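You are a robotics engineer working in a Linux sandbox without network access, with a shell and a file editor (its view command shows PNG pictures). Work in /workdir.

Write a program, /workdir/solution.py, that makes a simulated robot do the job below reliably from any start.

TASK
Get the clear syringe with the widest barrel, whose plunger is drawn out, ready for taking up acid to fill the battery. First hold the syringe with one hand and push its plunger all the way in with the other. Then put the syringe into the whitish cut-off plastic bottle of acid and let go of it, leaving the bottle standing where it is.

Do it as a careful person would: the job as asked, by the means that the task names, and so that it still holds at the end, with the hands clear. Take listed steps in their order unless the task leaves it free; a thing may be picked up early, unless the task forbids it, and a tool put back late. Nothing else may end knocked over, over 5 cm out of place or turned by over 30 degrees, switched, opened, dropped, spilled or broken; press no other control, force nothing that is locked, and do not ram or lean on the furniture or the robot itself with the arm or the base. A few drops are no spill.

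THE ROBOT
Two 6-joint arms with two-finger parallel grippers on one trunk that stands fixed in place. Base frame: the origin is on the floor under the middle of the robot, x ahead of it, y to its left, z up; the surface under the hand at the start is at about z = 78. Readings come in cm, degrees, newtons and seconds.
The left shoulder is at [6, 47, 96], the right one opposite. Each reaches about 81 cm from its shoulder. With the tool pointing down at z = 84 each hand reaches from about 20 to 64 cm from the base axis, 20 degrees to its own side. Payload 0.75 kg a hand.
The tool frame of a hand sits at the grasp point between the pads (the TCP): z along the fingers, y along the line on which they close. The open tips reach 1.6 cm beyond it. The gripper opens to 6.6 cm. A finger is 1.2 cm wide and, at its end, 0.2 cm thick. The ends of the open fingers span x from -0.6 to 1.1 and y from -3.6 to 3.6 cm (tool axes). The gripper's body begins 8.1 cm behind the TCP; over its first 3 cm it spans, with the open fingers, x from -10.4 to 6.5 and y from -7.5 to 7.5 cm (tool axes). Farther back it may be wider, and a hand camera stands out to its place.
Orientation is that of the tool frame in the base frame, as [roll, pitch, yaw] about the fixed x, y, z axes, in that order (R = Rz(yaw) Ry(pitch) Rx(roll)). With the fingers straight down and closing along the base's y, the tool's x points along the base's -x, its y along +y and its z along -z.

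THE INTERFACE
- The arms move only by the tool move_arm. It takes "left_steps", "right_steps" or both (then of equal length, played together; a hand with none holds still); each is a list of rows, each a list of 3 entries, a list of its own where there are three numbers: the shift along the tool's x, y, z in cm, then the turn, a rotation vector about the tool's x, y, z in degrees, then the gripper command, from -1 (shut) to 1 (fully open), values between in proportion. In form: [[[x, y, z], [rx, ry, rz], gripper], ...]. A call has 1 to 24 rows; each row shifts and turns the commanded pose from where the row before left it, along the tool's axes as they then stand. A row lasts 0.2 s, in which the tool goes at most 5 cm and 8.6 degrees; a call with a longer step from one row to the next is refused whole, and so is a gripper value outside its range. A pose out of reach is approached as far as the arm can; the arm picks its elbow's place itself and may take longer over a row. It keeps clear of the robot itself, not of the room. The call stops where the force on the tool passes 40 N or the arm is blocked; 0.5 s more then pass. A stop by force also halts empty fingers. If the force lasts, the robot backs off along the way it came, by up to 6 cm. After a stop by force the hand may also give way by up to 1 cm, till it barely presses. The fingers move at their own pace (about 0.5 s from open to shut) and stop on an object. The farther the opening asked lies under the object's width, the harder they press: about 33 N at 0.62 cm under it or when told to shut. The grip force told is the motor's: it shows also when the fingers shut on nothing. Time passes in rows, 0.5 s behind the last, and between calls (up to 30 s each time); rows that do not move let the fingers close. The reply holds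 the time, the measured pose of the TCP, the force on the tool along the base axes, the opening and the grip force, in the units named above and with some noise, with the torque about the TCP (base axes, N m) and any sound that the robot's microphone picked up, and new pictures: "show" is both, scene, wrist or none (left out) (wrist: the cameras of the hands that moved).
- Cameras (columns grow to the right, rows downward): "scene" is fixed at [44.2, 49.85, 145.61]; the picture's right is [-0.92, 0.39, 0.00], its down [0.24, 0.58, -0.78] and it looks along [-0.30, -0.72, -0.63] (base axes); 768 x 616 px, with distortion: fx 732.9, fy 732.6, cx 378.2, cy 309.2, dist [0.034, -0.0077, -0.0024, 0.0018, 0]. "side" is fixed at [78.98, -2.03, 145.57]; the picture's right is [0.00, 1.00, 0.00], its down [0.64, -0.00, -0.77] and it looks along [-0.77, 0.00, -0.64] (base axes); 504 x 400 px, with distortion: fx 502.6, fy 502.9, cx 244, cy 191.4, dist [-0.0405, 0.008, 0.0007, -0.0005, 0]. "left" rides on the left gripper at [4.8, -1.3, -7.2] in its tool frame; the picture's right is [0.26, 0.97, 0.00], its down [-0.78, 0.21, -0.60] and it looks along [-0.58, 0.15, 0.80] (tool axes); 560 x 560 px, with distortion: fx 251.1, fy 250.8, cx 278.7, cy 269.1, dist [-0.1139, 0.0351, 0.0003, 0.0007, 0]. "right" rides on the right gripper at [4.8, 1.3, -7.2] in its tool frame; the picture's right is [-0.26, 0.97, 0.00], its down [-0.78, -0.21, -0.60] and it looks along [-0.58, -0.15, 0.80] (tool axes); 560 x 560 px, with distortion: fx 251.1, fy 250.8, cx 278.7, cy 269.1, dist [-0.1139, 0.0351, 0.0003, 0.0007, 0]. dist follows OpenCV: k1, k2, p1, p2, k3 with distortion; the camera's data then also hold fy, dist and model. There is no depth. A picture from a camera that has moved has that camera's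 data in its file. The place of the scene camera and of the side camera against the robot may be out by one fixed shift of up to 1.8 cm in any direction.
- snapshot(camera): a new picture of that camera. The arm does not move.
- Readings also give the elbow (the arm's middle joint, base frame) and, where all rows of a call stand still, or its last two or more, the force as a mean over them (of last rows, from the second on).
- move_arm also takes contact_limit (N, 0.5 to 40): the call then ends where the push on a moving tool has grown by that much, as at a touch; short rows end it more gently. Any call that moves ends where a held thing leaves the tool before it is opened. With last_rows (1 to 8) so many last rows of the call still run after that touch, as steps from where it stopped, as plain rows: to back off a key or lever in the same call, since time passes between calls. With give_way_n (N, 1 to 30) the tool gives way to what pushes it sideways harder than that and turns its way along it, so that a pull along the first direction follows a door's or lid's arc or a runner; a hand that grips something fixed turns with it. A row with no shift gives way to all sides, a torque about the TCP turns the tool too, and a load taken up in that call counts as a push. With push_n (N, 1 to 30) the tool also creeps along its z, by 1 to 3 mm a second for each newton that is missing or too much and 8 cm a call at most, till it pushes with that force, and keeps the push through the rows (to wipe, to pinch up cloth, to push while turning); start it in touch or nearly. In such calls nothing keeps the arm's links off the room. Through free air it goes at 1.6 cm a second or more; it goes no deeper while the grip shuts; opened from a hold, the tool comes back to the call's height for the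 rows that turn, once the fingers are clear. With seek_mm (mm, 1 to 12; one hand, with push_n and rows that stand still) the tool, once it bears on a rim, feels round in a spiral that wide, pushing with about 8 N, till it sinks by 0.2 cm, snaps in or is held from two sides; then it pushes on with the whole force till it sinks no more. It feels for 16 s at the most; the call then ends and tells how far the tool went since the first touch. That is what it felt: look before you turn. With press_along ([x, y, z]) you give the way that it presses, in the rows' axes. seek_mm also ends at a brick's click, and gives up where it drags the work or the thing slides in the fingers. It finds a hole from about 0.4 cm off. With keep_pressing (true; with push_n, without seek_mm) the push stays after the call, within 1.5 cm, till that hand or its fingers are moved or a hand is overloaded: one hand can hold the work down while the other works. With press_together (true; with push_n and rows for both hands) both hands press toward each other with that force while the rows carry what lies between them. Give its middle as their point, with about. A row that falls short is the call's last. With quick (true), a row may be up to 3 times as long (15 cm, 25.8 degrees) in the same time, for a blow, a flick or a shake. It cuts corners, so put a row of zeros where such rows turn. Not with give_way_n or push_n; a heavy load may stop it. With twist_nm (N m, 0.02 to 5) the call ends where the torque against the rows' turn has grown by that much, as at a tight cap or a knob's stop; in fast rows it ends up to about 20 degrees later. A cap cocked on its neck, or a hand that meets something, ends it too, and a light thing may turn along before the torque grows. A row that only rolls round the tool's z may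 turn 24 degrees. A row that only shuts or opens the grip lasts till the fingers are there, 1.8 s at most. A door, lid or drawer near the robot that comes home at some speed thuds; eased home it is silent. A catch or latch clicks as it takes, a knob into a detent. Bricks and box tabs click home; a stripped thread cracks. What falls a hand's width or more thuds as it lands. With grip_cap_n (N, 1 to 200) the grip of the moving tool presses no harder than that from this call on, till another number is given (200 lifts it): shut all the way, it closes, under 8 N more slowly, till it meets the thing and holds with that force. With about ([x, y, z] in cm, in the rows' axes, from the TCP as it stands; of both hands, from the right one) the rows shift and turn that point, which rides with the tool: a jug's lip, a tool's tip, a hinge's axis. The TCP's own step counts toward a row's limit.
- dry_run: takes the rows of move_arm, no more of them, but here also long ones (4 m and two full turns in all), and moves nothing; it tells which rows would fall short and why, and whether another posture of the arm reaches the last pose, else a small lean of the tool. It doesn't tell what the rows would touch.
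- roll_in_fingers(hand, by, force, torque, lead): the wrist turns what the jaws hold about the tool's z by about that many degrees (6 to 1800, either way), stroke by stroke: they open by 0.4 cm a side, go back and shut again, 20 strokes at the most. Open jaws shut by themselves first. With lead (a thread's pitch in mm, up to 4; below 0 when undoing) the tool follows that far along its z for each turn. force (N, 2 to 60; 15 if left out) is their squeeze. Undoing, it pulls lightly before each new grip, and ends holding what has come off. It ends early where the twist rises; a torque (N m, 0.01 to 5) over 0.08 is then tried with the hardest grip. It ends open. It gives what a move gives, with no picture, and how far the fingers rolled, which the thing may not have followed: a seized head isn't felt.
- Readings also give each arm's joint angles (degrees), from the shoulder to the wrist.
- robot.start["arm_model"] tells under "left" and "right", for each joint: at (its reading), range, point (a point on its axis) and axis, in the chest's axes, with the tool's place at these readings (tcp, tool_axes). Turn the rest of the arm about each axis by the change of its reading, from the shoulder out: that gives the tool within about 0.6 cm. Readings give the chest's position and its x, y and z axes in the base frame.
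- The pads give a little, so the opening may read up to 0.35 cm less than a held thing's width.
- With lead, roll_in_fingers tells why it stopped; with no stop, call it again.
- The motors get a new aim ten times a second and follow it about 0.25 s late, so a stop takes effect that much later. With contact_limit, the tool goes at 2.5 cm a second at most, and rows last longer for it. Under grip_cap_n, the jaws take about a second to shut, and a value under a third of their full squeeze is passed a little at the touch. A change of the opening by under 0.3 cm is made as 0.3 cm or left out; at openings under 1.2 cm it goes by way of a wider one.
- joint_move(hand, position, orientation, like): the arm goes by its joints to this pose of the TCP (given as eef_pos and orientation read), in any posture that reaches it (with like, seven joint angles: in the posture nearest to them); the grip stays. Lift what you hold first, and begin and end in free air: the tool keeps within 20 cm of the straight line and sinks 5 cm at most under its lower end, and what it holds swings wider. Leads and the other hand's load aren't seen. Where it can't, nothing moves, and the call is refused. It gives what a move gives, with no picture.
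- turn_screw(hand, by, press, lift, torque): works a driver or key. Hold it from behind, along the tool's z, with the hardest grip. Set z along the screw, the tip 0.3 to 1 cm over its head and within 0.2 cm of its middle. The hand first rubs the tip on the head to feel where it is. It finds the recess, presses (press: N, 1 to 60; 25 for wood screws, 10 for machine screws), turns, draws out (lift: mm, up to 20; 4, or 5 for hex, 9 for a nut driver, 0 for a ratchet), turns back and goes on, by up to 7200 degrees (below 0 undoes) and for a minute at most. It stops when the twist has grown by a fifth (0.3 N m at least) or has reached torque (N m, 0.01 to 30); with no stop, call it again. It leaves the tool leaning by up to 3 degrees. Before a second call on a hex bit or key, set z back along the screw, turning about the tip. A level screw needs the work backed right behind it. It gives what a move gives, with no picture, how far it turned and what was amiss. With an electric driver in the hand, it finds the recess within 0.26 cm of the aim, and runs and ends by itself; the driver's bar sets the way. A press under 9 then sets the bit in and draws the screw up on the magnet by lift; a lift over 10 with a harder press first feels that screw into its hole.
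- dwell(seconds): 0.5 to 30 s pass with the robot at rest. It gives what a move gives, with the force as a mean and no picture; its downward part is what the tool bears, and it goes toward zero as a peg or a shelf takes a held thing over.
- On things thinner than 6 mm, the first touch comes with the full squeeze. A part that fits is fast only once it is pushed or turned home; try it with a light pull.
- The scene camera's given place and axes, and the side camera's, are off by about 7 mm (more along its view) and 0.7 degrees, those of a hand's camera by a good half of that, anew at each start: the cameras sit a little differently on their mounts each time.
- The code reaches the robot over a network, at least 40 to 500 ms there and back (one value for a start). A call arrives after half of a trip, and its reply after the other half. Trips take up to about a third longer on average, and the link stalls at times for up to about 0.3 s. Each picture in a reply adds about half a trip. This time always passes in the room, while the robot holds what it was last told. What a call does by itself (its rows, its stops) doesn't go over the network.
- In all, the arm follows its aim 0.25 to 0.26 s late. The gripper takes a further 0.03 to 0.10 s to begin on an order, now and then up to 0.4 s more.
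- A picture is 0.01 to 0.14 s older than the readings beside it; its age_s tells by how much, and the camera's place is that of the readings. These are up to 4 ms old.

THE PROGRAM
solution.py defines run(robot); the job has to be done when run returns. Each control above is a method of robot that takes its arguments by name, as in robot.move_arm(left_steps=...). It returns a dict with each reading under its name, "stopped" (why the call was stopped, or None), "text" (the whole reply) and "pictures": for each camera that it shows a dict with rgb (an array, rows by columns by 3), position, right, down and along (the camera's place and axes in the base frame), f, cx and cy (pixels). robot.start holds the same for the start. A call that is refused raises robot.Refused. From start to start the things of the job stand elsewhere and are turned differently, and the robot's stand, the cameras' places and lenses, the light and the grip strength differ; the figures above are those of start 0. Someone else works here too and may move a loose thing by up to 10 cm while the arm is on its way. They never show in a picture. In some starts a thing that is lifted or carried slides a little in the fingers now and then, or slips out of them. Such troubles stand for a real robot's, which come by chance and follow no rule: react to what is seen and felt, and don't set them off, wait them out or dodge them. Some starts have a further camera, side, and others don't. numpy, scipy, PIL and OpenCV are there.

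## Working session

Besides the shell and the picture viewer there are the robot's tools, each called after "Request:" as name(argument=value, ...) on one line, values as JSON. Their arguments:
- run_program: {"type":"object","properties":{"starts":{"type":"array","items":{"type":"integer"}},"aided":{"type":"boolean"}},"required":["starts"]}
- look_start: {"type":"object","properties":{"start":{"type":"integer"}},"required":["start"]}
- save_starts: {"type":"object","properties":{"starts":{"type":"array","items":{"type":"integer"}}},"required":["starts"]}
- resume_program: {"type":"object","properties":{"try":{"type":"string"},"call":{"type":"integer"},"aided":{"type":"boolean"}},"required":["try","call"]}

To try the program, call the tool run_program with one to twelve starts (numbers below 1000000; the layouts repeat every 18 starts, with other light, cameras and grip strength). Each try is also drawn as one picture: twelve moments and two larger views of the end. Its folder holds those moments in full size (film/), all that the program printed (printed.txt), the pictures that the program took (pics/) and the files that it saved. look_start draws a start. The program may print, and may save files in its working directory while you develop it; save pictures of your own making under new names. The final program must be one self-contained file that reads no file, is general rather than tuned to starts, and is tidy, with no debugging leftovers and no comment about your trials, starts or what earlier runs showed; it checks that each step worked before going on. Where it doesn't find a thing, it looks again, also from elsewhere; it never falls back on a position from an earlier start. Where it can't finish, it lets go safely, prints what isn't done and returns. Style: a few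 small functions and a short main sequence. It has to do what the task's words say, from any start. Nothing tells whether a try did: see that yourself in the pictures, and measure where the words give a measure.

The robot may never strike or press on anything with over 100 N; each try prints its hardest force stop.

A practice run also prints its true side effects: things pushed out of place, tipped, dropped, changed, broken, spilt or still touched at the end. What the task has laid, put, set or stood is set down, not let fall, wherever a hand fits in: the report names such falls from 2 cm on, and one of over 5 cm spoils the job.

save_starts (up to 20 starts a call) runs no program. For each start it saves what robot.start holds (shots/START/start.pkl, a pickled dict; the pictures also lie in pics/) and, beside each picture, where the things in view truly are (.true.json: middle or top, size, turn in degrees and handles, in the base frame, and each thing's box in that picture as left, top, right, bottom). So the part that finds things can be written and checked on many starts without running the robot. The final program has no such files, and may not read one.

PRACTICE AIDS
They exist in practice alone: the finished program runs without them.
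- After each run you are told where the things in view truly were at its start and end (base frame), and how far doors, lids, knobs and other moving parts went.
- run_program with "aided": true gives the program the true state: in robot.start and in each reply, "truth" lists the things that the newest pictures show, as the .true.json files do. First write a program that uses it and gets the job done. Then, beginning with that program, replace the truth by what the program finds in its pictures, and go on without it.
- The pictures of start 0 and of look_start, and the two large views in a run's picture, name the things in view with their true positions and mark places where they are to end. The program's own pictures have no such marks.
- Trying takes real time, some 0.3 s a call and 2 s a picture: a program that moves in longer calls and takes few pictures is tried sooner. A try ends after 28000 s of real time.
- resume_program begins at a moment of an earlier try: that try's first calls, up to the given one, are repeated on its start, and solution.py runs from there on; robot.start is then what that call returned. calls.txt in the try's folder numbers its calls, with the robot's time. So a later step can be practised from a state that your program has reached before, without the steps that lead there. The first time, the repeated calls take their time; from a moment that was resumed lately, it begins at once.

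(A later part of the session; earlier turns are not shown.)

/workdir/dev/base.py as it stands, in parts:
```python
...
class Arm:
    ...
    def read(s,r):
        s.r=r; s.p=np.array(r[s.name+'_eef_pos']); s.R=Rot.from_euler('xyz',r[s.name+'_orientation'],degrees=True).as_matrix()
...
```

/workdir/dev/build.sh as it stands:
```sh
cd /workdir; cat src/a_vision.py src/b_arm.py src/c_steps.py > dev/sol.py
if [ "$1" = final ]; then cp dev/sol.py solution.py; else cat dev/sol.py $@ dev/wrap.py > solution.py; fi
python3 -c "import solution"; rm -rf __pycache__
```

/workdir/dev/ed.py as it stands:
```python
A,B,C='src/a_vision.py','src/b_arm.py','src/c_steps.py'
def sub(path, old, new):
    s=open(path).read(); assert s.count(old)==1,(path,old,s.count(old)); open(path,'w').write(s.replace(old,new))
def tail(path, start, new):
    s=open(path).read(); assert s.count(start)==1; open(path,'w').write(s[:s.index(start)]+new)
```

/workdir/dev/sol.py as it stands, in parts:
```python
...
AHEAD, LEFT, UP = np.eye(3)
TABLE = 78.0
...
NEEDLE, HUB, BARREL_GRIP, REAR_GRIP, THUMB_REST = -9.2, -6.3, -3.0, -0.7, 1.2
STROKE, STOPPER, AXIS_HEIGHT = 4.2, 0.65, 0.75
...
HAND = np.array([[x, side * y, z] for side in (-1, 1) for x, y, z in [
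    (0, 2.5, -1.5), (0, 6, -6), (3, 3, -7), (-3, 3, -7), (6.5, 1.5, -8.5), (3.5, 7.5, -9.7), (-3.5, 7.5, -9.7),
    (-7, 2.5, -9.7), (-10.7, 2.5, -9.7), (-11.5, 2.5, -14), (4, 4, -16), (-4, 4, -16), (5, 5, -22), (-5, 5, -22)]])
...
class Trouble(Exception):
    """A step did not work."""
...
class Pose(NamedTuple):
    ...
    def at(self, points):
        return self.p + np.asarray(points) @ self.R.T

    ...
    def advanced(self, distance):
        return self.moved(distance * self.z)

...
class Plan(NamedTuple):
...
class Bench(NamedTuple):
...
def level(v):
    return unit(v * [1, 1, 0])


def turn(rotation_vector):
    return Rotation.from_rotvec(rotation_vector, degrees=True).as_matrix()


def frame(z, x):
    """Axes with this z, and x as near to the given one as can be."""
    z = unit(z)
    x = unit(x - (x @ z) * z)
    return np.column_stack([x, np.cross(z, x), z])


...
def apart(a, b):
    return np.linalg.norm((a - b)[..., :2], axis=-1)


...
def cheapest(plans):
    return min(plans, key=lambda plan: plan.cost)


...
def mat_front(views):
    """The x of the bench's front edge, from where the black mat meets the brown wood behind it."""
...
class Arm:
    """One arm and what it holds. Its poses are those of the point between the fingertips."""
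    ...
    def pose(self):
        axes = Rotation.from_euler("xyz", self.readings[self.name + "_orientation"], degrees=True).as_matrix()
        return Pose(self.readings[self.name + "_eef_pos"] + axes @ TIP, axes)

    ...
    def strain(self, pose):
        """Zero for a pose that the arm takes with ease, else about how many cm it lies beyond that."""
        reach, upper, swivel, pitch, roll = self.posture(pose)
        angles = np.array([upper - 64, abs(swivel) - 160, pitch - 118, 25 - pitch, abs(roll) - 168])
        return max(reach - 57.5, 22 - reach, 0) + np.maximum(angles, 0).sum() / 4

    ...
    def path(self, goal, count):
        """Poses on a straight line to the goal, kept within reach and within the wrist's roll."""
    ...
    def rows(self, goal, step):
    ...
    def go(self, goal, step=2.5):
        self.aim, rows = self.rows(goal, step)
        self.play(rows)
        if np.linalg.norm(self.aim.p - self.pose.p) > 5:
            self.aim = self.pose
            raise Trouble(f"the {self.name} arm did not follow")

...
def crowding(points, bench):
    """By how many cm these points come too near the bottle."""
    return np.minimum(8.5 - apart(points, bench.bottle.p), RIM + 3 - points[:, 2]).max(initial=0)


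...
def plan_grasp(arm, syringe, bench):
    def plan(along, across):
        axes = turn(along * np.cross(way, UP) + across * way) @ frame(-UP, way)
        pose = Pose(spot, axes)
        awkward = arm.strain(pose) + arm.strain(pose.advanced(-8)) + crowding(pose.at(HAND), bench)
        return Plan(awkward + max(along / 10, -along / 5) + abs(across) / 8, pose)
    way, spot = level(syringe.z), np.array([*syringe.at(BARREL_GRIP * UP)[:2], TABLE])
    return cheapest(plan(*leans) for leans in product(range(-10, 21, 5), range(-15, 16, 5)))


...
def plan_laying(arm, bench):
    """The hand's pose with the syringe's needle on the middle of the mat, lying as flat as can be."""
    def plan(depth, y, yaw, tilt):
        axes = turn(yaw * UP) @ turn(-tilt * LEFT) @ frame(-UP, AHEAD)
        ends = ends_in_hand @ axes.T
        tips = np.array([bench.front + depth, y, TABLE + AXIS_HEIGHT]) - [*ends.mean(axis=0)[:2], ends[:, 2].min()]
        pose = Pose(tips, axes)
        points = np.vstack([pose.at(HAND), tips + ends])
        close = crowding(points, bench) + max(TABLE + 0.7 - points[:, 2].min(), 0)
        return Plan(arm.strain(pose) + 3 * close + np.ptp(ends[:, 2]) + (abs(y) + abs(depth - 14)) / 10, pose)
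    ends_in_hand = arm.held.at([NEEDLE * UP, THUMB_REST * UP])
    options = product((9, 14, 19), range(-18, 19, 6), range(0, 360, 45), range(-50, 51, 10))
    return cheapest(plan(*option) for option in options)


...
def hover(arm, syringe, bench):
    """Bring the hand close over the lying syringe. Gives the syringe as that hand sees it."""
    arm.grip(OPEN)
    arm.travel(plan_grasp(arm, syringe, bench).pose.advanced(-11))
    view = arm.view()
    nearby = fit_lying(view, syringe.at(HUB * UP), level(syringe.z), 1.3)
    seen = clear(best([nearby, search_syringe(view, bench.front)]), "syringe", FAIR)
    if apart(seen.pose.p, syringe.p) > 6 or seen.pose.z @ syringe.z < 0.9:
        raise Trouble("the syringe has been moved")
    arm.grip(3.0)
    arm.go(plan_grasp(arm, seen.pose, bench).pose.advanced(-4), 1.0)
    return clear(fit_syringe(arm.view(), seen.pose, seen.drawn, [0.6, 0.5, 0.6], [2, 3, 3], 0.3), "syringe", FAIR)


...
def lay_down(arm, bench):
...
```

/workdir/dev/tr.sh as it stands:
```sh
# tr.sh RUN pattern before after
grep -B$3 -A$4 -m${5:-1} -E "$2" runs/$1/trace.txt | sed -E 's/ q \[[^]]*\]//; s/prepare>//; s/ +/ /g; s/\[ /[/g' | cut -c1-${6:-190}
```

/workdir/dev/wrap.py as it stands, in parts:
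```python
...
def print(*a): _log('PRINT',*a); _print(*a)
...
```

```bash
cd /workdir && cat > dev/moved.py <<'EOF'
import re,glob,json,sys,numpy as np
np.set_printoptions(precision=1,suppress=True)
def truth(i):
    T={}
    for f in glob.glob(f'/workdir/shots/{i}/pics/*.true.json'):
        d=json.load(open(f))
        L=d if isinstance(d,list) else next(v for v in d.values() if isinstance(v,list))
        for t in L: T[t['name']]=t
    s=T['wide syringe']; a=np.radians(s['yaw'])
    return np.array(s['centre'][:2])-4.6*np.array([np.cos(a),np.sin(a)]), np.array(T['cut-off plastic bottle']['centre'][:2])
v=lambda s: np.array([float(x) for x in s.split()])[:2]
for f in sorted(glob.glob(f'/workdir/runs/{sys.argv[1]}/trace.txt')):
    n=int(f.split('start')[1].split('/')[0]); S,B=truth(n%18); t=open(f).read()
    seen=[v(m) for m in re.findall(r'= choose_hands \(\w+ \w+ <\[([^\]]*)\]',t)]
    grip=[v(m) for m in re.findall(r'pick_up>touch_down [LR] \[([^\]]*)\]',t)]
    bot=[v(m) for m in re.findall(r'= survey \([\d.]+ <\[([^\]]*)\]',t)]
    cost=re.findall(r'= plan_grasp \(([\d.]+)',t)
    print(f.split('/')[-2], n%18, 'syr off',[round(float(np.linalg.norm(s-S)),1) for s in seen],'grip-flange',[round(float(np.linalg.norm(s-S)),1) for s in grip],'bot off',[round(float(np.linalg.norm(b-B)),1) for b in bot],'cost',cost[-1], 'troubles',t.count('PRINT Trouble'))
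EOF
python3 dev/moved.py '01[0156]*'
```

```text
010_start1006 16 syr off [1.1] grip-flange [3.3] bot off [0.5] cost 2.47 troubles 0
010_start2022 6 syr off [1.5] grip-flange [3.0] bot off [1.1] cost 0.63 troubles 0
010_start26 8 syr off [1.7] grip-flange [2.9] bot off [1.8] cost 0.00 troubles 0
010_start3039 15 syr off [1.2, 10.8] grip-flange [3.1, 9.0] bot off [0.7, 0.7] cost 0.00 troubles 1
010_start4044 12 syr off [0.9, 8.8] grip-flange [3.5, 5.9] bot off [0.6, 0.6] cost 0.00 troubles 1
010_start49 13 syr off [1.0] grip-flange [3.2] bot off [1.0] cost 1.83 troubles 0
010_start50 14 syr off [1.0] grip-flange [3.0] bot off [1.1] cost 0.00 troubles 0
010_start53 17 syr off [1.4] grip-flange [2.4] bot off [1.1] cost 0.00 troubles 0
011_start3039 15 syr off [1.2, 1.2, 1.2] grip-flange [2.8] bot off [0.7, 0.7, 0.7] cost 0.00 troubles 2
011_start4044 12 syr off [0.9] grip-flange [3.4] bot off [0.6] cost 0.00 troubles 0
011_start57 3 syr off [1.0] grip-flange [2.8] bot off [0.9] cost 0.00 troubles 0
011_start58 4 syr off [0.4] grip-flange [3.1] bot off [0.5] cost 0.50 troubles 0
011_start59 5 syr off [1.1, 8.6] grip-flange [3.2, 9.7] bot off [2.0, 1.1] cost 0.00 troubles 1
011_start62 8 syr off [2.4] grip-flange [3.0] bot off [1.6] cost 0.00 troubles 0
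011_start64 10 syr off [2.3] grip-flange [3.2] bot off [0.9] cost 2.82 troubles 0
011_start65 11 syr off [1.4] grip-flange [3.0] bot off [1.2] cost 3.06 troubles 0
011_start69 15 syr off [0.7] grip-flange [3.0] bot off [1.4] cost 0.00 troubles 0
011_start70 16 syr off [1.4] grip-flange [3.0] bot off [0.7] cost 2.30 troubles 0
011_start71 17 syr off [0.7] grip-flange [2.5] bot off [1.0] cost 0.00 troubles 0
011_start72 0 syr off [1.7] grip-flange [3.7] bot off [0.5] cost 0.00 troubles 0
015_start108 0 syr off [1.5] grip-flange [3.7] bot off [1.3] cost 0.00 troubles 0
015_start109 1 syr off [1.2] grip-flange [3.7] bot off [0.7] cost 0.58 troubles 0
015_start110 2 syr off [3.3] grip-flange [3.0] bot off [2.4] cost 1.44 troubles 0
015_start111 3 syr off [2.2] grip-flange [2.8] bot off [1.9] cost 0.00 troubles 0
015_start112 4 syr off [0.1] grip-flange [2.9] bot off [1.2] cost 0.50 troubles 0
015_start113 5 syr off [1.2] grip-flange [3.3] bot off [1.6] cost 0.62 troubles 0
015_start114 6 syr off [2.2] grip-flange [2.7] bot off [1.9] cost 0.62 troubles 0
015_start115 7 syr off [0.6] grip-flange [3.3] bot off [0.2] cost 0.00 troubles 0
015_start116 8 syr off [1.0] grip-flange [3.0] bot off [0.7] cost 0.00 troubles 0
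016_start117 9 syr off [1.1] grip-flange [3.0] bot off [0.4] cost 0.00 troubles 0
016_start118 10 syr off [1.8] grip-flange [3.3] bot off [1.3] cost 2.77 troubles 0
016_start119 11 syr off [0.6] grip-flange [3.1] bot off [0.4] cost 3.10 troubles 0
016_start120 12 syr off [1.7] grip-flange [3.7] bot off [0.5] cost 0.00 troubles 0
016_start121 13 syr off [0.5] grip-flange [3.4] bot off [0.6] cost 1.96 troubles 0
016_start122 14 syr off [1.9] grip-flange [3.0] bot off [1.5] cost 0.00 troubles 0
016_start123 15 syr off [0.8] grip-flange [3.1] bot off [1.3] cost 0.00 troubles 0
016_start124 16 syr off [1.1] grip-flange [3.4] bot off [1.8] cost 2.47 troubles 0
016_start125 17 syr off [1.2] grip-flange [2.5] bot off [1.1] cost 0.00 troubles 0
```

```bash
cd /workdir && cat dev/hook.py dev/modes.py; head -c 600 dev/ids.py; echo; cat dev/t9.py
```

```text
_run0=run
def run(robot):
    G=globals(); s=min(_K,key=lambda k:np.linalg.norm(np.subtract(_K[k],robot.start['pictures']['scene']['position'])))
    mode=_MODES.get(s,''); print('hook',s,mode); n=[0]
    def once(): n[0]+=1; return n[0]==1
    if mode=='swap':
        G['choose_hands']=lambda arms,b:(arms[1],arms[0],find('syringe',arms,b.front))
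    if mode=='fetch':
        pg=plan_grasp
        def pg2(arm,sy,b):
            p=pg(arm,sy,b); return Plan(p.cost+20*(arm.name=='left'),p.pose)
        G['plan_grasp']=pg2
    if mode=='rear':
        pb=put_into_bottle; G['still_prepared']=lambda *a:False
        def pb2(*a):
            if once(): raise Trouble('test')
            pb(*a)
        G['put_into_bottle']=pb2
    if mode=='blind': G['fixed_views']=lambda r:[]
    if mode=='drop':
        pp=push_plunger
        def pp2(h,*a):
            if once(): held=h.held; h.grip(3.5); h.grip(0); h.held=held
            pp(h,*a)
        G['push_plunger']=pp2
    if mode=='dropcruise':
        pr=present
        def pr2(h,*a):
            if once(): h.go(h.aim.moved((CRUISE-h.aim.p[2])*UP)); held=h.held; h.grip(3.5); h.grip(0); h.held=held
            return pr(h,*a)
        G['present']=pr2
    if mode in('bottle','syringe'):
        f=find
        def f2(thing,*a):
            p=f(thing,*a)
            return p.moved(np.array([-4,-8,0])*(1 if mode=='bottle' else -1)) if thing==mode and once() else p
        G['find']=f2
    if mode=='giveup':
        G['ATTEMPTS']=1
        def to(*a): raise Trouble('test')
        G['take_over']=to
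    _run0(robot)
_MODES={9:'rear',16:'rear',3:'blind',13:'dropcruise'}

_K={0: [44.2, 49.9, 145.6], 1: [67.0, 59.8, 174.2], 2: [69.1, -59.7, 141.6], 3: [86.0, 8.0, 154.8], 4: [75.1, 27.2, 143.9], 5: [70.4, 31.1, 148.7], 6: [-19.1, -37.8, 152.4], 7: [51.7, 46.1, 145.3], 8: [91.4, 20.7, 146.8], 9: [76.4, -83.1, 154.4], 10: [100.3, 37.7, 169.3], 11: [-34.3, -32.6, 148.8], 12: [79.4, 18.7, 137.1], 13: [75.0, -27.7, 154.4], 14: [79.2, 1.1, 157.9], 15: [86.5, -21.4, 142.1], 16: [90.8, -37.6, 141.3], 17: [-9.5, 44.1, 142.8], 18: [-19.0, 46.2, 145.2], 19: [57.9, -35.4, 158.6], 20: [67.2, -48.8, 152.5], 21: [64.4, 39.2, 158.1], 22: [85.3, 57.6, 166.6], 23: [54.6, 41.9, 14
import sys,pickle,time,json,glob; sys.path.insert(0,'dev')
from sol import *
np.set_printoptions(precision=2, suppress=True, linewidth=200)
for s in range(18):
    d=pickle.load(open(f'shots/{s}/start.pkl','rb')); T={}
    for f in glob.glob(f'shots/{s}/pics/*.true.json'): T.update({o['name']:o for o in json.load(open(f))['things']})
    a=unit(np.array(T['wide syringe plunger']['axis']));fl=np.array(T['wide syringe']['centre'])+4.6*a;b=T['cut-off plastic bottle']
    S=Pose(fl,frame(a,np.cross(UP,a))); bench=Bench(mat_front(map(View,d['pictures'].values())),Pose(np.array([*b['centre'][:2],78]),np.eye(3)))
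    L,R=[Arm(None,n,d) for n in ('left','right')]
    g=plan_grasp(L,S,bench); L.held=g.pose.inverse()@S; t=time.time(); h,side=plan_presenting(L,R,bench); t=time.time()-t; sy=h@L.held
    print(s,f'grasp {g.cost:.1f}/{plan_grasp(R,S,bench).cost:.1f}',g.pose.z,f'dip {plan_dip(R,bench.bottle).cost:.1f}/{plan_dip(L,bench.bottle).cost:.1f}','front',bench.front,sy.p,sy.z,np.round(L.posture(h)),np.round(R.posture(behind(sy,9,side))),f'{t:.1f}s')
```

```bash
cd /workdir && python3 - <<'EOF'
import sys; sys.path.insert(0,'dev')
from ed import *
sub(C,'''        awkward = arm.strain(pose) + arm.strain(pose.advanced(-8)) + crowding(pose.at(HAND), bench)
        return Plan(awkward + max(along / 10, -along / 5) + abs(across) / 8, pose)''',
'''        awkward = arm.strain(pose) + arm.strain(pose.advanced(-8)) + crowding(pose.at(HAND), bench) ** 2
        return Plan(awkward + max(along / 10, -along / 5) + abs(across) / 8, pose)''')
sub(C,"product(range(-10, 21, 5), range(-15, 16, 5)))","product(range(-15, 31, 5), range(-20, 21, 5)))")
sub(C,'''    arm.grip(3.0)
    arm.go(plan_grasp(arm, seen.pose, bench).pose.advanced(-4), 1.0)
''','''    grasp = plan_grasp(arm, seen.pose, bench).pose
    if crowding(grasp.at(HAND), bench) > 3.3:
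        raise Trouble("the syringe lies too close to the bottle")
    arm.grip(3.0 - 2 * abs(grasp.R[2, 1]))
    arm.go(grasp.advanced(-4), 1.0)
''')
sub(C,"np.ptp(ends[:, 2]) + (abs(y) + abs(depth - 14)) / 10, pose)","np.ptp(ends[:, 2]) + abs(y) / 5 + abs(depth - 14) / 10, pose)")
sub(C,"product((9, 14, 19), range(-18, 19, 6)","product((6, 10, 14, 18), range(-18, 19, 6)")
EOF
cat >> dev/hook.py <<'EOF'
_run1=run
def run(robot):
    G=globals(); s=min(_K,key=lambda k:np.linalg.norm(np.subtract(_K[k],robot.start['pictures']['scene']['position'])))
    mode=_MODES.get(s,'')
    if isinstance(mode,tuple):
        dist,bearing,yaw=mode; pr=present; pl=plan_laying; n=[0]
        def pl2(arm,b):
            spot=b.bottle.p+dist*(turn(bearing*UP)@AHEAD); spot[2]=TABLE+AXIS_HEIGHT
            way=turn(yaw*UP)@AHEAD; R=frame(way,-UP)@frame(arm.held.z,UP).T
            return Plan(0,Pose(spot-R@arm.held.at(BARREL_GRIP*UP),R))
        def pr2(h,p,b):
            n[0]+=1
            if n[0]==1:
                G['plan_laying']=pl2; lay_down(h,b); G['plan_laying']=pl; raise Trouble('test')
            return pr(h,p,b)
        G['present']=pr2
    _run1(robot)
EOF
sh dev/build.sh && python3 dev/t9.py | cut -c1-70
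cat > dev/t20.py <<'EOF'
import sys,pickle,json,glob; sys.path.insert(0,'dev')
from sol import *
np.set_printoptions(precision=2, suppress=True, linewidth=200)
rng=np.random.default_rng(1); rows=[]
for s in range(18):
    d=pickle.load(open(f'shots/{s}/start.pkl','rb')); T={}
    for f in glob.glob(f'shots/{s}/pics/*.true.json'): T.update({o['name']:o for o in json.load(open(f))['things']})
    a=level(np.array(T['wide syringe plunger']['axis']));fl=np.array(T['wide syringe']['centre'])+4.6*a;b=T['cut-off plastic bottle']
    bench=Bench(mat_front(map(View,d['pictures'].values())),Pose(np.array([*b['centre'][:2],78]),np.eye(3)))
    L,R=[Arm(None,n,d) for n in ('left','right')]
    print(s,bench.front,round(crowding(plan_grasp(L,Pose(fl,frame(a,np.cross(UP,a))),bench).pose.at(HAND),bench),1),end=' | ')
    for k in range(25):
        S=Pose(fl+rng.uniform(4,10)*(turn(rng.uniform(0,360)*UP)@AHEAD),frame(a,np.cross(UP,a)))
        ends=S.at(np.outer(np.linspace(-9,4.7,10),UP))
        if apart(ends,bench.bottle.p).min()<6.5 or ends[:,0].min()<bench.front: continue
        g=cheapest([plan_grasp(L,S,bench),plan_grasp(R,S,bench)])
        rows.append((s,apart(g.pose.p,bench.bottle.p),g.cost,crowding(g.pose.at(HAND),bench)))
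r=np.array(rows); print('\n',len(r),'refused',(r[:,3]>3.3).mean(),'hard',(r[:,2]>7).mean()); print(r[r[:,3]>2.3])
EOF
python3 dev/t20.py
```

```text
0 grasp 0.0/1.0 [ 0.  0. -1.] dip 0.0/4.0 front 21.0 [33. -5. 96.] [-0
1 grasp 0.1/1.4 [ 0.  0. -1.] dip 0.0/16.2 front 19.0 [ 31. -15.  99.]
2 grasp 1.4/0.0 [ 0.01 -0.09 -1.  ] dip 0.0/47.6 front 20.0 [ 32. -20.
3 grasp 0.0/25.9 [ 0.  0. -1.] dip 2.0/15.2 front 39.0 [43.  0. 96.] [
4 grasp 0.5/3.5 [ 0.03 -0.08 -1.  ] dip 0.0/2.8 front 23.5 [35.5 -5.  
5 grasp 0.7/5.3 [ 0.02 -0.09 -1.  ] dip 0.0/23.2 front 24.0 [ 36. -15.
6 grasp 1.2/1.5 [ 0.09 -0.02 -1.  ] dip 0.0/7.7 front 20.0 [32. -5. 96
7 grasp 0.0/2.9 [ 0.  0. -1.] dip 0.0/20.5 front 25.0 [ 37. -10.  96.]
8 grasp 0.0/27.4 [ 0.  0. -1.] dip 3.8/0.2 front 19.5 [ 31.5 -20.   99
9 grasp 0.0/2.1 [ 0.  0. -1.] dip 0.0/11.0 front 19.0 [ 31. -10.  99.]
10 grasp 3.1/2.4 [ 0.36 -0.23 -0.9 ] dip 0.0/40.7 front 24.5 [ 32.5 -1
11 grasp 2.9/1.3 [ 0.24 -0.24 -0.94] dip 0.0/23.3 front 19.5 [ 31.5 -1
12 grasp 0.0/0.0 [ 0.  0. -1.] dip 0.0/13.4 front 19.0 [ 31. -15.  99.
13 grasp 1.7/2.8 [ 0.17  0.01 -0.98] dip 0.0/21.2 front 23.5 [ 31.5 -1
14 grasp 0.0/17.8 [ 0.  0. -1.] dip 0.0/22.0 front 19.5 [ 31.5 -10.   
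15 grasp 0.0/4.7 [ 0.  0. -1.] dip 0.0/16.4 front 34.5 [ 42.5 -10.   9
16 grasp 2.4/25.0 [ 0.08 -0.1  -0.99] dip 3.0/28.1 front 44.5 [48.5 -5
17 grasp 0.0/1.0 [ 0.  0. -1.] dip 0.0/4.6 front 19.5 [31.5 -5.  96. ]
0 21.0 0.0 | 1 19.0 0.0 | 2 20.0 0.0 | 3 39.0 0.0 | 4 23.5 0.0 | 5 24.0 0.0 | 6 20.0 0.7 | 7 25.0 0.0 | 8 19.5 0.0 | 9 19.0 0.0 | 10 24.5 0.0 | 11 19.5 0.0 | 12 19.0 0.0 | 13 23.5 0.0 | 14 19.5 0.0 | 15 34.5 0.0 | 16 44.5 0.0 | 17 19.5 0.0 | 
 363 refused 0.005509641873278237 hard 0.04132231404958678
[[ 6.    7.07 20.36  3.68]
 [11.    6.54 20.88  3.92]]
```

```bash
cd /workdir && python3 - <<'EOF'
s=open('dev/hook.py').read()
s=s.replace("R=frame(way,-UP)@frame(arm.held.z,UP).T","R=turn(22*np.cross(UP,turn(bearing*UP)@AHEAD))@frame(way,-UP)@frame(arm.held.z,UP).T")
open('dev/hook.py','w').write(s)
EOF
echo "_MODES={16:'rear',3:'rear',7:(9.5,90,0),9:(9,180,90),1:(10,-90,180)}" > dev/modes.py; sh dev/build.sh dev/ids.py dev/modes.py dev/hook.py
```

```text
(no output)
```

Request:
run_program(starts=[16,3,7,9,1,10,8], aided=true)

```text
start 16: the program ran to its end; ended at 299 s after 194 calls; force stops 0; side effects: none; picture: runs/018_start16/film.png
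truly, at the start (base frame, cm): wide syringe middle [53.2, 8.9, 78.7], turned -7.0 degrees; wide syringe plunger middle [46.5, 9.6, 78.9], slid to 3.5 (shut 0.0, open 4.2); cut-off plastic bottle middle [60.3, -11.7, 84.3], turned -73.0 degrees
truly, at the end (base frame, cm): wide syringe middle [60.6, -11.0, 85.4], turned 92.0 degrees; wide syringe plunger middle [60.7, -13.6, 87.4], slid to -0.0 (shut 0.0, open 4.2); cut-off plastic bottle middle [60.3, -11.7, 84.3], turned -73.0 degrees
truly, parts that move: wide syringe plunger slides from 0 (shut) to 42 (open) mm: 35 at the start, -0 to 35 on the way, -0 at the end; voltmeter clip jaw turns from 0 (shut) to 27 (open) degrees: -0 at the start, -0 to -0 on the way, -0 at the end
hook 16 rear
Trouble: test.
Done: the plunger is in and the syringe is in the bottle.

start 3: the program ran to its end; ended at 324 s after 196 calls; force stops 0; side effects: none; picture: runs/018_start3/film.png
truly, at the start (base frame, cm): wide syringe middle [42.6, 14.5, 78.7], turned 73.0 degrees; wide syringe plunger middle [40.7, 8.0, 78.9], slid to 3.5 (shut 0.0, open 4.2); cut-off plastic bottle middle [53.2, -9.8, 84.3], turned 178.0 degrees
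truly, at the end (base frame, cm): wide syringe middle [50.5, -5.7, 78.7], turned 29.0 degrees; wide syringe plunger middle [47.6, -7.3, 78.8], slid to -0.0 (shut 0.0, open 4.2); cut-off plastic bottle middle [53.2, -9.8, 84.3], turned 178.0 degrees
truly, parts that move: wide syringe plunger slides from 0 (shut) to 42 (open) mm: 35 at the start, -0 to 35 on the way, -0 at the end; voltmeter clip jaw turns from 0 (shut) to 27 (open) degrees: -0 at the start, -0 to -0 on the way, -0 at the end; voltmeter dial turns from 0 (shut) to 55 (open) degrees: 0 at the start, 0 to 0 on the way, 0 at the end
hook 3 rear
Trouble: test.
Trouble: the syringe lies too close to the bottle.
Trouble: the syringe lies too close to the bottle.
Trouble: the syringe lies too close to the bottle.
Trouble: the syringe lies too close to the bottle.
Trouble: the syringe lies too close to the bottle.
Trouble: the syringe lies too close to the bottle.
Not done: the syringe is not in the bottle.

start 7: the program ran to its end; ended at 338 s after 199 calls; force stops 0; side effects: none; picture: runs/018_start7/film.png
truly, at the start (base frame, cm): wide syringe middle [41.2, 3.3, 78.7], turned -82.0 degrees; wide syringe plunger middle [40.3, 10.0, 78.9], slid to 3.5 (shut 0.0, open 4.2); cut-off plastic bottle middle [42.9, -19.7, 84.3], turned -85.0 degrees; blue and yellow business card middle [56.9, 15.1, 78.0], turned 0.0 degrees; white business card middle [56.8, 20.7, 78.0], turned 0.0 degrees
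truly, at the end (base frame, cm): wide syringe middle [42.8, -20.4, 85.3], turned -102.0 degrees; wide syringe plunger middle [43.3, -17.8, 87.2], slid to -0.0 (shut 0.0, open 4.2); cut-off plastic bottle middle [42.9, -19.7, 84.3], turned -85.0 degrees; black meter lead middle [55.1, -42.2, 78.3]; red probe lead middle [55.3, -48.0, 78.2]
truly, parts that move: wide syringe plunger slides from 0 (shut) to 42 (open) mm: 35 at the start, -0 to 35 on the way, -0 at the end; tweezers arm turns from 0 (shut) to 5 (open) degrees: -0 at the start, -0 to -0 on the way, -0 at the end; voltmeter clip jaw turns from 0 (shut) to 27 (open) degrees: -0 at the start, -0 to -0 on the way, -0 at the end; voltmeter dial turns from 0 (shut) to 55 (open) degrees: 0 at the start, 0 to 0 on the way, 0 at the end; fan switch turns from -12 (shut) to 12 (open) degrees: -12 at the start, -12 to -12 on the way, -12 at the end
hook 7 (9.5, 90, 0)
Trouble: test.
Done: the plunger is in and the syringe is in the bottle.

start 9: the program ran to its end; ended at 329 s after 224 calls; force stops 1, the hardest at 46 N; side effects: none; picture: runs/018_start9/film.png
truly, at the start (base frame, cm): wide syringe middle [37.0, 2.8, 78.7], turned -130.0 degrees; wide syringe plunger middle [41.4, 8.0, 78.9], slid to 3.5 (shut 0.0, open 4.2); cut-off plastic bottle middle [39.3, -16.5, 84.3], turned 104.0 degrees; blue and yellow business card middle [51.8, 10.2, 78.0], turned 1.0 degrees; white business card middle [51.8, 15.8, 78.0], turned 1.0 degrees
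truly, at the end (base frame, cm): wide syringe middle [38.8, -16.0, 85.3], turned 120.0 degrees; wide syringe plunger middle [40.1, -18.3, 87.3], slid to 0.0 (shut 0.0, open 4.2); cut-off plastic bottle middle [39.3, -16.5, 84.3], turned 104.0 degrees; black meter lead middle [50.1, -47.2, 78.3]; red probe lead middle [50.3, -53.0, 78.2]; voltmeter dial middle [60.2, -46.0, 81.5], turned to 0.0 degrees (shut 0.0, open 55.0); voltmeter clip jaw middle [57.1, -33.0, 78.5], turned to -0.0 degrees (shut 0.0, open 27.0); red test probe middle [58.9, -37.3, 78.8], turned -8.0 degrees; voltmeter clip middle [57.2, -32.0, 78.5], turned 5.0 degrees
truly, parts that move: wide syringe plunger slides from 0 (shut) to 42 (open) mm: 35 at the start, -0 to 35 on the way, 0 at the end; voltmeter dial turns from 0 (shut) to 55 (open) degrees: 0 at the start, 0 to 0 on the way, 0 at the end; voltmeter clip jaw turns from 0 (shut) to 27 (open) degrees: -0 at the start, -0 to -0 on the way, -0 at the end; tweezers arm turns from 0 (shut) to 5 (open) degrees: -0 at the start, -0 to -0 on the way, -0 at the end
hook 9 (9, 180, 90)
Trouble: test.
Trouble: the right arm was stopped: stopped in row 1 (right hand): the force on the tool passed its limit at 46 N (the readings are from after the stop); the commanded pose is now the measured one.
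Done: the plunger is in and the syringe is in the bottle.

start 1: the program ran to its end; ended at 100 s after 77 calls; force stops 0; side effects: wide syringe is still touched; picture: runs/018_start1/film.png
truly, at the start (base frame, cm): wide syringe middle [38.6, 0.3, 78.7], turned -103.0 degrees; wide syringe plunger middle [40.1, 6.9, 78.9], slid to 3.5 (shut 0.0, open 4.2); cut-off plastic bottle middle [40.1, -19.1, 84.3], turned -13.0 degrees; tarnished steel ruler middle [56.8, -15.0, 78.1], turned -91.0 degrees; blue and yellow business card middle [51.9, 10.1, 78.0], turned 0.0 degrees; white business card middle [51.8, 15.7, 78.0], turned 0.0 degrees; voltmeter clip middle [57.2, -32.0, 78.5], turned 5.0 degrees; voltmeter clip jaw middle [57.1, -33.0, 78.5], turned to -0.0 degrees (shut 0.0, open 27.0)
truly, at the end (base frame, cm): wide syringe middle [37.1, 1.6, 109.6], turned -103.0 degrees; wide syringe plunger middle [38.6, 8.2, 108.5], slid to 3.5 (shut 0.0, open 4.2); cut-off plastic bottle middle [40.1, -19.1, 84.3], turned -13.0 degrees; blue and yellow business card middle [51.9, 10.1, 78.0], turned 0.0 degrees; white business card middle [51.8, 15.7, 78.0], turned 0.0 degrees; black meter lead middle [50.1, -47.2, 78.3]; red probe lead middle [50.3, -53.0, 78.2]; tarnished steel ruler middle [56.8, -15.0, 78.1], turned -91.0 degrees; voltmeter dial middle [60.2, -46.0, 81.5], turned to 0.0 degrees (shut 0.0, open 55.0); open motorcycle battery middle [66.1, 19.7, 82.4], turned -91.0 degrees; red test probe middle [58.9, -37.3, 78.8], turned -8.0 degrees; voltmeter clip jaw middle [57.1, -33.0, 78.5], turned to -0.0 degrees (shut 0.0, open 27.0); voltmeter clip middle [57.2, -32.0, 78.5], turned 5.0 degrees
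truly, parts that move: wide syringe plunger slides from 0 (shut) to 42 (open) mm: 35 at the start, 35 to 35 on the way, 35 at the end; voltmeter clip jaw turns from 0 (shut) to 27 (open) degrees: -0 at the start, -0 to -0 on the way, -0 at the end; tweezers arm turns from 0 (shut) to 5 (open) degrees: -0 at the start, -0 to -0 on the way, -0 at the end; voltmeter dial turns from 0 (shut) to 55 (open) degrees: 0 at the start, 0 to 0 on the way, 0 at the end
hook 1 (10, -90, 180)
Trouble: the left arm does not reach its goal.
Trouble: the left arm does not reach its goal.
Trouble: the left arm does not reach its goal.
Trouble: the left arm does not reach its goal.
Trouble: the left arm does not reach its goal.
Trouble: the left arm does not reach its goal.
Trouble: the left arm does not reach its goal.
Not done: the syringe is not in the bottle, and its plunger may be out.

start 10: the program ran to its end; ended at 201 s after 115 calls; force stops 0; side effects: none; picture: runs/018_start10/film.png
truly, at the start (base frame, cm): wide syringe middle [46.4, 0.0, 78.7], turned 136.0 degrees; wide syringe plunger middle [51.3, -4.7, 78.9], slid to 3.5 (shut 0.0, open 4.2); cut-off plastic bottle middle [46.1, -29.3, 84.3], turned -70.0 degrees; black meter lead middle [55.1, -42.2, 78.3]; voltmeter clip middle [62.2, -27.0, 78.5], turned 5.0 degrees; voltmeter clip jaw middle [62.1, -28.0, 78.5], turned to -0.0 degrees (shut 0.0, open 27.0); red test probe middle [63.9, -32.3, 78.8], turned -8.0 degrees; red probe lead middle [55.3, -48.0, 78.2]; voltmeter dial middle [65.2, -41.0, 81.5], turned to 0.0 degrees (shut 0.0, open 55.0); blue and yellow business card middle [56.8, 15.2, 78.0], turned 1.0 degrees; tarnished steel ruler middle [61.8, -10.0, 78.1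], turned -91.0 degrees; white business card middle [56.8, 20.8, 78.0], turned 1.0 degrees
truly, at the end (base frame, cm): wide syringe middle [46.7, -29.7, 85.4], turned -55.0 degrees; wide syringe plunger middle [45.2, -27.6, 87.3], slid to -0.0 (shut 0.0, open 4.2); cut-off plastic bottle middle [46.1, -29.3, 84.3], turned -70.0 degrees; black meter lead middle [55.1, -42.2, 78.3]; red probe lead middle [55.3, -48.0, 78.2]
truly, parts that move: wide syringe plunger slides from 0 (shut) to 42 (open) mm: 35 at the start, -0 to 35 on the way, -0 at the end; voltmeter clip jaw turns from 0 (shut) to 27 (open) degrees: -0 at the start, -0 to -0 on the way, -0 at the end; voltmeter dial turns from 0 (shut) to 55 (open) degrees: 0 at the start, 0 to 0 on the way, 0 at the end; fan switch turns from -12 (shut) to 12 (open) degrees: -12 at the start, -12 to -12 on the way, -12 at the end; tweezers arm turns from 0 (shut) to 5 (open) degrees: -0 at the start, -0 to -0 on the way, -0 at the end
hook 10 
Done: the plunger is in and the syringe is in the bottle.

start 8: the program ran to its end; ended at 194 s after 115 calls; force stops 0; side effects: none; picture: runs/018_start8/film.png
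truly, at the start (base frame, cm): wide syringe middle [27.6, 23.0, 78.7], turned 156.0 degrees; wide syringe plunger middle [33.8, 20.2, 78.9], slid to 3.5 (shut 0.0, open 4.2); cut-off plastic bottle middle [40.6, 10.5, 84.3], turned -90.0 degrees; black meter lead middle [50.1, -47.2, 78.3]; red probe lead middle [50.3, -53.0, 78.2]
truly, at the end (base frame, cm): wide syringe middle [40.6, 11.2, 85.3], turned 78.0 degrees; wide syringe plunger middle [40.1, 8.6, 87.3], slid to -0.0 (shut 0.0, open 4.2); cut-off plastic bottle middle [40.5, 10.5, 84.3], turned -91.0 degrees; black meter lead middle [50.1, -47.2, 78.3]; red probe lead middle [50.3, -53.0, 78.2]; voltmeter dial middle [60.2, -46.0, 81.5], turned to 0.0 degrees (shut 0.0, open 55.0); red test probe middle [58.9, -37.3, 78.8], turned -8.0 degrees; voltmeter clip jaw middle [57.1, -33.0, 78.5], turned to -0.0 degrees (shut 0.0, open 27.0); voltmeter clip middle [57.2, -32.0, 78.5], turned 5.0 degrees
truly, parts that move: wide syringe plunger slides from 0 (shut) to 42 (open) mm: 35 at the start, -0 to 35 on the way, -0 at the end; voltmeter dial turns from 0 (shut) to 55 (open) degrees: 0 at the start, 0 to 0 on the way, 0 at the end; voltmeter clip jaw turns from 0 (shut) to 27 (open) degrees: -0 at the start, -0 to -0 on the way, -0 at the end; tweezers arm turns from 0 (shut) to 5 (open) degrees: -0 at the start, -0 to -0 on the way, -0 at the end
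hook 8 
Done: the plunger is in and the syringe is in the bottle.
```

```bash
cd /workdir && sh dev/tr.sh 018_start3 "Trouble: test" 0 28 1 215; echo; sh dev/tr.sh 018_start9 "force on the tool passed" 16 6 1 215
```

```text
PRINT Trouble: test.
86 t110.7 back_off>anchor L [28.19 41.99 109.89] lag [0.18 -0.02 -0.11] z [-0.01 -0.02 -1. ] Fz 1.9 w 3.98 
87 t111.8 back_off>grip L [28.19 41.99 109.89] lag [-0.09 0.01 -0.07] z [-0.01 -0.02 -1. ] Fz 0.8 w 3.98 left joints allow a turn about the tool's z of: [180.0, -160.0]
88 t112.6 back_off>anchor R [43.62 0.75 94.38] lag [-0.01 -0.08 -0.09] z [0.26 0.25 -0.93] Fz 1.6 w 1.47 
89 t115.2 back_off>withdraw R [41.19 -1.73 100.47] lag [0.16 0.06 -3.23] z [0.23 0.21 -0.95] Fz -7.8 w 1.47 right joints allow a turn about the tool's z of: [120.0, -220.0]
90 pic scene SYR [41.7, -1.8, 97.0] ax [-0.15, -0.12, 0.98] now -0.0 BOT [53.2, -9.8, 84.3] 178.0
91 pic side SYR [41.7, -1.8, 97.0] ax [-0.15, -0.12, 0.98] now -0.0 BOT [53.2, -9.8, 84.3] 178.0
 = find <[52.16 -8.78 78.82] z[0. 0. 1.] x[1. -0.03 0. ]> [fit 16] 2.3s score 0.78 
 = survey (39.00 <[52.16 -8.78 78.82] z[0. 0. 1.] x[1. -0.03 0. ]>) [fit 16] 2.4s score 0.78 
 = plan_laying (6.54 <[46.25 -0.04 83.69] z[0.77 -0. -0.64] x[-0.64 0. -0.77]>) [fit 16] 0.3s score 0.78 
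92 t119.1 free_hands>lay_down>travel R [41.05 -1.71 104.99] lag [0.02 0.09 -1.31] z [0.25 0.24 -0.94] Fz -9.8 w 1.47 right joints allow a turn about the tool's z of: [120.0, -220.0]
93 t120.7 free_hands>lay_down>travel R [46.11 -0.34 105.24] lag [-0.14 -0.29 -1.06] z [0.75 -0.01 -0.66] Fz -5.9 w 1.47 right joints allow a turn about the tool's z of: [110.0, -240.0]
94 t122.7 free_hands>lay_down>travel R [46.25 -0.37 92.16] lag [0. -0.33 -0.53] z [0.76 -0.01 -0.65] Fz 4.3 w 1.47 right joints allow a turn about the tool's z of: [90.0, -260.0]
95 t123.5 free_hands>lay_down>check_held>view R [46.25 -0.41 92.07] lag [0. -0.37 -0.62] z [0.76 -0.01 -0.65] Fz 5.1 w 1.47 right joints allow a turn about the tool's z of: [90.0, -260.0]
96 pic right SYR [49.0, -1.1, 89.7] ax [-0.71, 0.09, 0.7] now -0.0 BOT [53.2, -9.8, 84.3] 178.0
 = check_held None [fit 17] 0.2s <[-0.06 0.06 -1.02] z[0.05 0.04 -1. ] x[-1. 0.02 -0.05]> score 0.60 
 = plan_laying (6.68 <[46.56 0.12 83.6 ] z[0.77 -0. -0.64] x[-0.64 0. -0.77]>) [fit 17] 0.3s score 0.60 
97 t125.3 free_hands>lay_down R [46.5 -0.05 87.05] lag [-0.06 -0.17 -0.55] z [0.76 -0.01 -0.65] Fz 4.9 w 1.47 right joints allow a turn about the tool's z of: [80.0, -260.0]
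98 t128.3 free_hands>lay_down R [46.43 0.13 83.22] lag [-0.12 0.01 0.31] z [0.77 -0. -0.64] Fz 9.9 w 1.47 right joints allow a turn about the tool's z of: [70.0, -270.0]
99 t130.1 free_hands>lay_down>grip R [46.41 0.16 83.21] lag [-0.14 0.04 0.3 ] z [0.77 -0. -0.64] Fz -0.2 w 2.96 right joints allow a turn about the tool's z of: [80.0, -270.0]
100 t131.9 free_hands>lay_down>withdraw R [42.51 -0.3 83.61] lag [-0.06 -0.46 -2.79] z [0.75 -0.03 -0.66] Fz -8.8 w 2.96 right joints allow a turn about the tool's z of: [70.0, -270.0]
101 t134.1 free_hands>lay_down>park>travel R [42.67 0.29 103.31] lag [0.1 0.12 -2.99] z [0.76 -0.03 -0.65] Fz -7.5 w 2.96 right joints allow a turn about the tool's z of: [100.0, -240.0]
102 t138.3 free_hands>lay_down>park>travel R [28.42 -41.59 109.57] lag [0.41 0.4 -0.43] z [-0.01 -0.01 -1. ] Fz 4.4 w 2.96 right joints allow a turn about the tool's z of: [160.0, -180.0]
103 pic scene SYR [50.5, -5.7, 78.7] ax [-0.87, -0.49, 0.02] now -0.0 BOT [53.2, -9.8, 84.3] 178.0
104 pic side SYR [50.5, -5.7, 78.7] ax [-0.87, -0.49, 0.02] now -0.0 BOT [53.2, -9.8, 84.3] 178.0
 = find <[45.07 -6.84 78.84] z[-0.88 -0.47 0.01] x[0.47 -0.89 -0.01]> [fit 19] 4.3s score 0.54 
 = plan_grasp (27.74 <[47.73 -5.44 78. ] z[0.38 -0.18 -0.91] x[-0.83 -0.49 -0.25]>) [fit 19] 0.0s score 0.54 
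 = plan_grasp (24.35 <[47.73 -5.44 78. ] z[0.38 -0.18 -0.91] x[-0.83 -0.49 -0.25]>) [fit 19] 0.0s score 0.54 
 = plan_grasp (27.74 <[47.73 -5.44 78. ] z[0.38 -0.18 -0.91] x[-0.83 -0.49 -0.25]>) [fit 19] 0.0s score 0.54 

 = clear (0.84 <[30.22 -13.41 79.6 ] z[-0.28 0.96 -0.05] x[-0.96 -0.28 -0.01]> 3.51) [fit 16] 0.0s score 0.83 
 = plan_grasp (15.02 <[31.05 -16.29 78. ] z[0.4 -0.15 -0.91] x[-0.23 0.94 -0.25]>) [fit 16] 0.0s score 0.83 
68 t104.8 choose_hands>pick_up>hover>grip R [26.28 -17.24 88.4 ] lag [-0.03 -0.08 0.11] z [0.32 0.14 -0.94] Fz 3.6 w 2.32 right joints allow a turn about the tool's z of: [10.0, -330.0]
69 t107.0 choose_hands>pick_up>hover R [29.19 -16.26 81.35] lag [-0.28 -0.57 -0.27] z [0.39 -0.16 -0.91] Fz 2.8 w 2.32 right joints allow a turn about the tool's z of: [10.0, -330.0]
70 t107.8 choose_hands>pick_up>hover>view R [29.2 -16.23 81.32] lag [-0.27 -0.54 -0.3 ] z [0.39 -0.16 -0.91] Fz 2.8 w 2.32 right joints allow a turn about the tool's z of: [10.0, -330.0]
71 pic right SYR [30.2, -18.1, 78.7] ax [-0.17, 0.98, 0.02] now 3.5 BOT [39.3, -16.5, 84.3] 104.0
 = clear (0.57 <[30.25 -12.82 79.09] z[-0.29 0.96 -0.03] x[-0.96 -0.29 -0.05]> 3.11) [fit 17] 0.0s score 0.57 
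72 t109.4 choose_hands>pick_up>touch_down>ease>nudge R [29.8 -15.54 81.36] lag [-0.37 -0.59 -0.45] z [0.4 -0.15 -0.9 ] Fz 3.7 w 2.32 right joints allow a turn about the tool's z of: [10.0, -340.0] GAP [0.13 0.39 2.1
73 t110.7 choose_hands>pick_up>touch_down>ease>nudge R [30.47 -15.35 80.6 ] lag [-0.38 -0.42 -0.31] z [0.41 -0.14 -0.9 ] Fz 4.9 w 2.32 right joints allow a turn about the tool's z of: [10.0, -340.0] GAP [-0.1 -0. 1.
74 t112.0 choose_hands>pick_up>touch_down>ease>nudge R [30.93 -15.31 79.89] lag [-0.33 -0.16 -0.13] z [0.41 -0.14 -0.9 ] Fz 4.9 w 2.32 right joints allow a turn about the tool's z of: [0.0, -340.0] GAP [-0.22 -0.18 
75 t112.9 choose_hands>pick_up>touch_down>ease>nudge R [31.18 -15.42 79.64] lag [-0.15 -0.01 0.02] z [0.41 -0.14 -0.9 ] Fz 4.9 w 2.32 right joints allow a turn about the tool's z of: [0.0, -340.0] GAP [-0.12 -0.29 0
76 t113.7 choose_hands>pick_up>touch_down>nudge R [31.16 -15.7 79.2 ] lag [-0.11 -0.09 -0.1 ] z [0.41 -0.15 -0.9 ] Fz 4.6 w 2.32 right joints allow a turn about the tool's z of: [10.0, -340.0] GAP [0.03 -0.04 0.95]
77 t114.5 choose_hands>pick_up>touch_down>nudge R [31.17 -15.69 79.19] lag [-0.2 -0.04 0.18] z [0.41 -0.15 -0.9 ] Fz 11.0 w 2.32 right joints allow a turn about the tool's z of: [10.0, -340.0] GAP [0.02 -0.05 0.94]
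78 t115.4 choose_hands>pick_up>touch_down>nudge R [31.18 -15.69 79.2 ] lag [-0.28 0. 0.47] z [0.41 -0.15 -0.9 ] Fz 18.8 w 2.32 right joints allow a turn about the tool's z of: [10.0, -340.0] GAP [0.02 -0.06 0.94]
79 t116.2 choose_hands>pick_up>touch_down>nudge R [31.2 -15.67 79.2 ] lag [-0.34 0.06 0.75] z [0.41 -0.15 -0.9 ] Fz 25.1 w 2.38 right joints allow a turn about the tool's z of: [10.0, -340.0] GAP [0. -0.08 0.93]
80 t117.0 choose_hands>pick_up>touch_down>nudge R [31.21 -15.67 79.19] lag [-0.39 0.13 1.04] z [0.41 -0.15 -0.9 ] Fz 31.0 w 2.38 right joints allow a turn about the tool's z of: [0.0, -340.0] GAP [0. -0.09 0.92]
81 t118.2 choose_hands>pick_up>touch_down>nudge R [31.18 -15.69 79.18] lag [-0.48 0.17 1.32] z [0.41 -0.15 -0.9 ] Fz 3.3 w 2.32 stopped in row 1 (right hand): the force on the tool passed its limit at 46 N (the read
PRINT Trouble: the right arm was stopped: stopped in row 1 (right hand): the force on the tool passed its limit at 46 N (the readings are from after the stop); the commanded pose is now the measured one.
82 t119.0 back_off>anchor L [28.3 41.75 109.49] lag [-0.02 0.02 0. ] z [-0.01 -0.01 -1. ] Fz 4.3 w 2.96 stops so far: 1, the hardest at 46 N
83 t120.2 back_off>grip L [28.3 41.75 109.49] lag [0. 0. 0.] z [-0.01 -0.01 -1. ] Fz 4.7 w 2.96 left joints allow a turn about the tool's z of: [180.0, -160.0] stops so far: 1, the hardest at 46 N
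84 t121.2 back_off>anchor R [31.16 -15.69 79.18] lag [-0.02 -0. 0.01] z [0.41 -0.15 -0.9 ] Fz 8.6 w 2.29 stops so far: 1, the hardest at 46 N
85 t122.4 back_off>grip R [31.16 -15.69 79.18] lag [-0.01 -0. 0.01] z [0.41 -0.15 -0.9 ] Fz 8.2 w 2.29 right joints allow a turn about the tool's z of: [10.0, -340.0] stops so far: 1, the hardest at 46 N
86 t125.2 back_off>withdraw R [26.92 -14.96 86.48] lag [-0.18 -0.74 -1.73] z [0.39 -0.19 -0.9 ] Fz -10.4 w 2.32 right joints allow a turn about the tool's z of: [10.0, -330.0] stops so far: 1, the hardest at 46 N
```

```bash
cd /workdir && python3 - <<'EOF'
import re,glob,numpy as np,collections
mx=collections.defaultdict(list)
for f in glob.glob('/workdir/runs/01[156]*/trace.txt'):
    for l in open(f):
        m=re.search(r'Fz (\S+)',l)
        if m and 'nudge' in l: mx[l.split()[2]].append(float(m.group(1)))
for k,v in mx.items(): print(k,len(v),np.sort(v)[-8:])
EOF
```

```text
prepare>pick_up>touch_down>ease>nudge 100 [6.2 6.2 6.2 6.3 6.4 6.5 6.9 7.4]
prepare>pick_up>touch_down>nudge 192 [22.2 24.4 26.3 27.2 28.5 30.7 30.9 33. ]
prepare>push_plunger>ease>nudge 68 [10.2 10.2 10.3 10.5 10.5 10.5 11.  11.8]
prepare>push_plunger>nudge 316 [18.8 19.1 19.4 19.7 19.8 20.1 20.8 20.9]
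prepare>take_over>ease>nudge 104 [7.2 7.2 7.3 7.3 7.4 7.5 7.6 7.6]
put_into_bottle>ease>nudge 255 [7.6 7.7 7.7 7.8 7.8 7.8 7.8 8.2]
```

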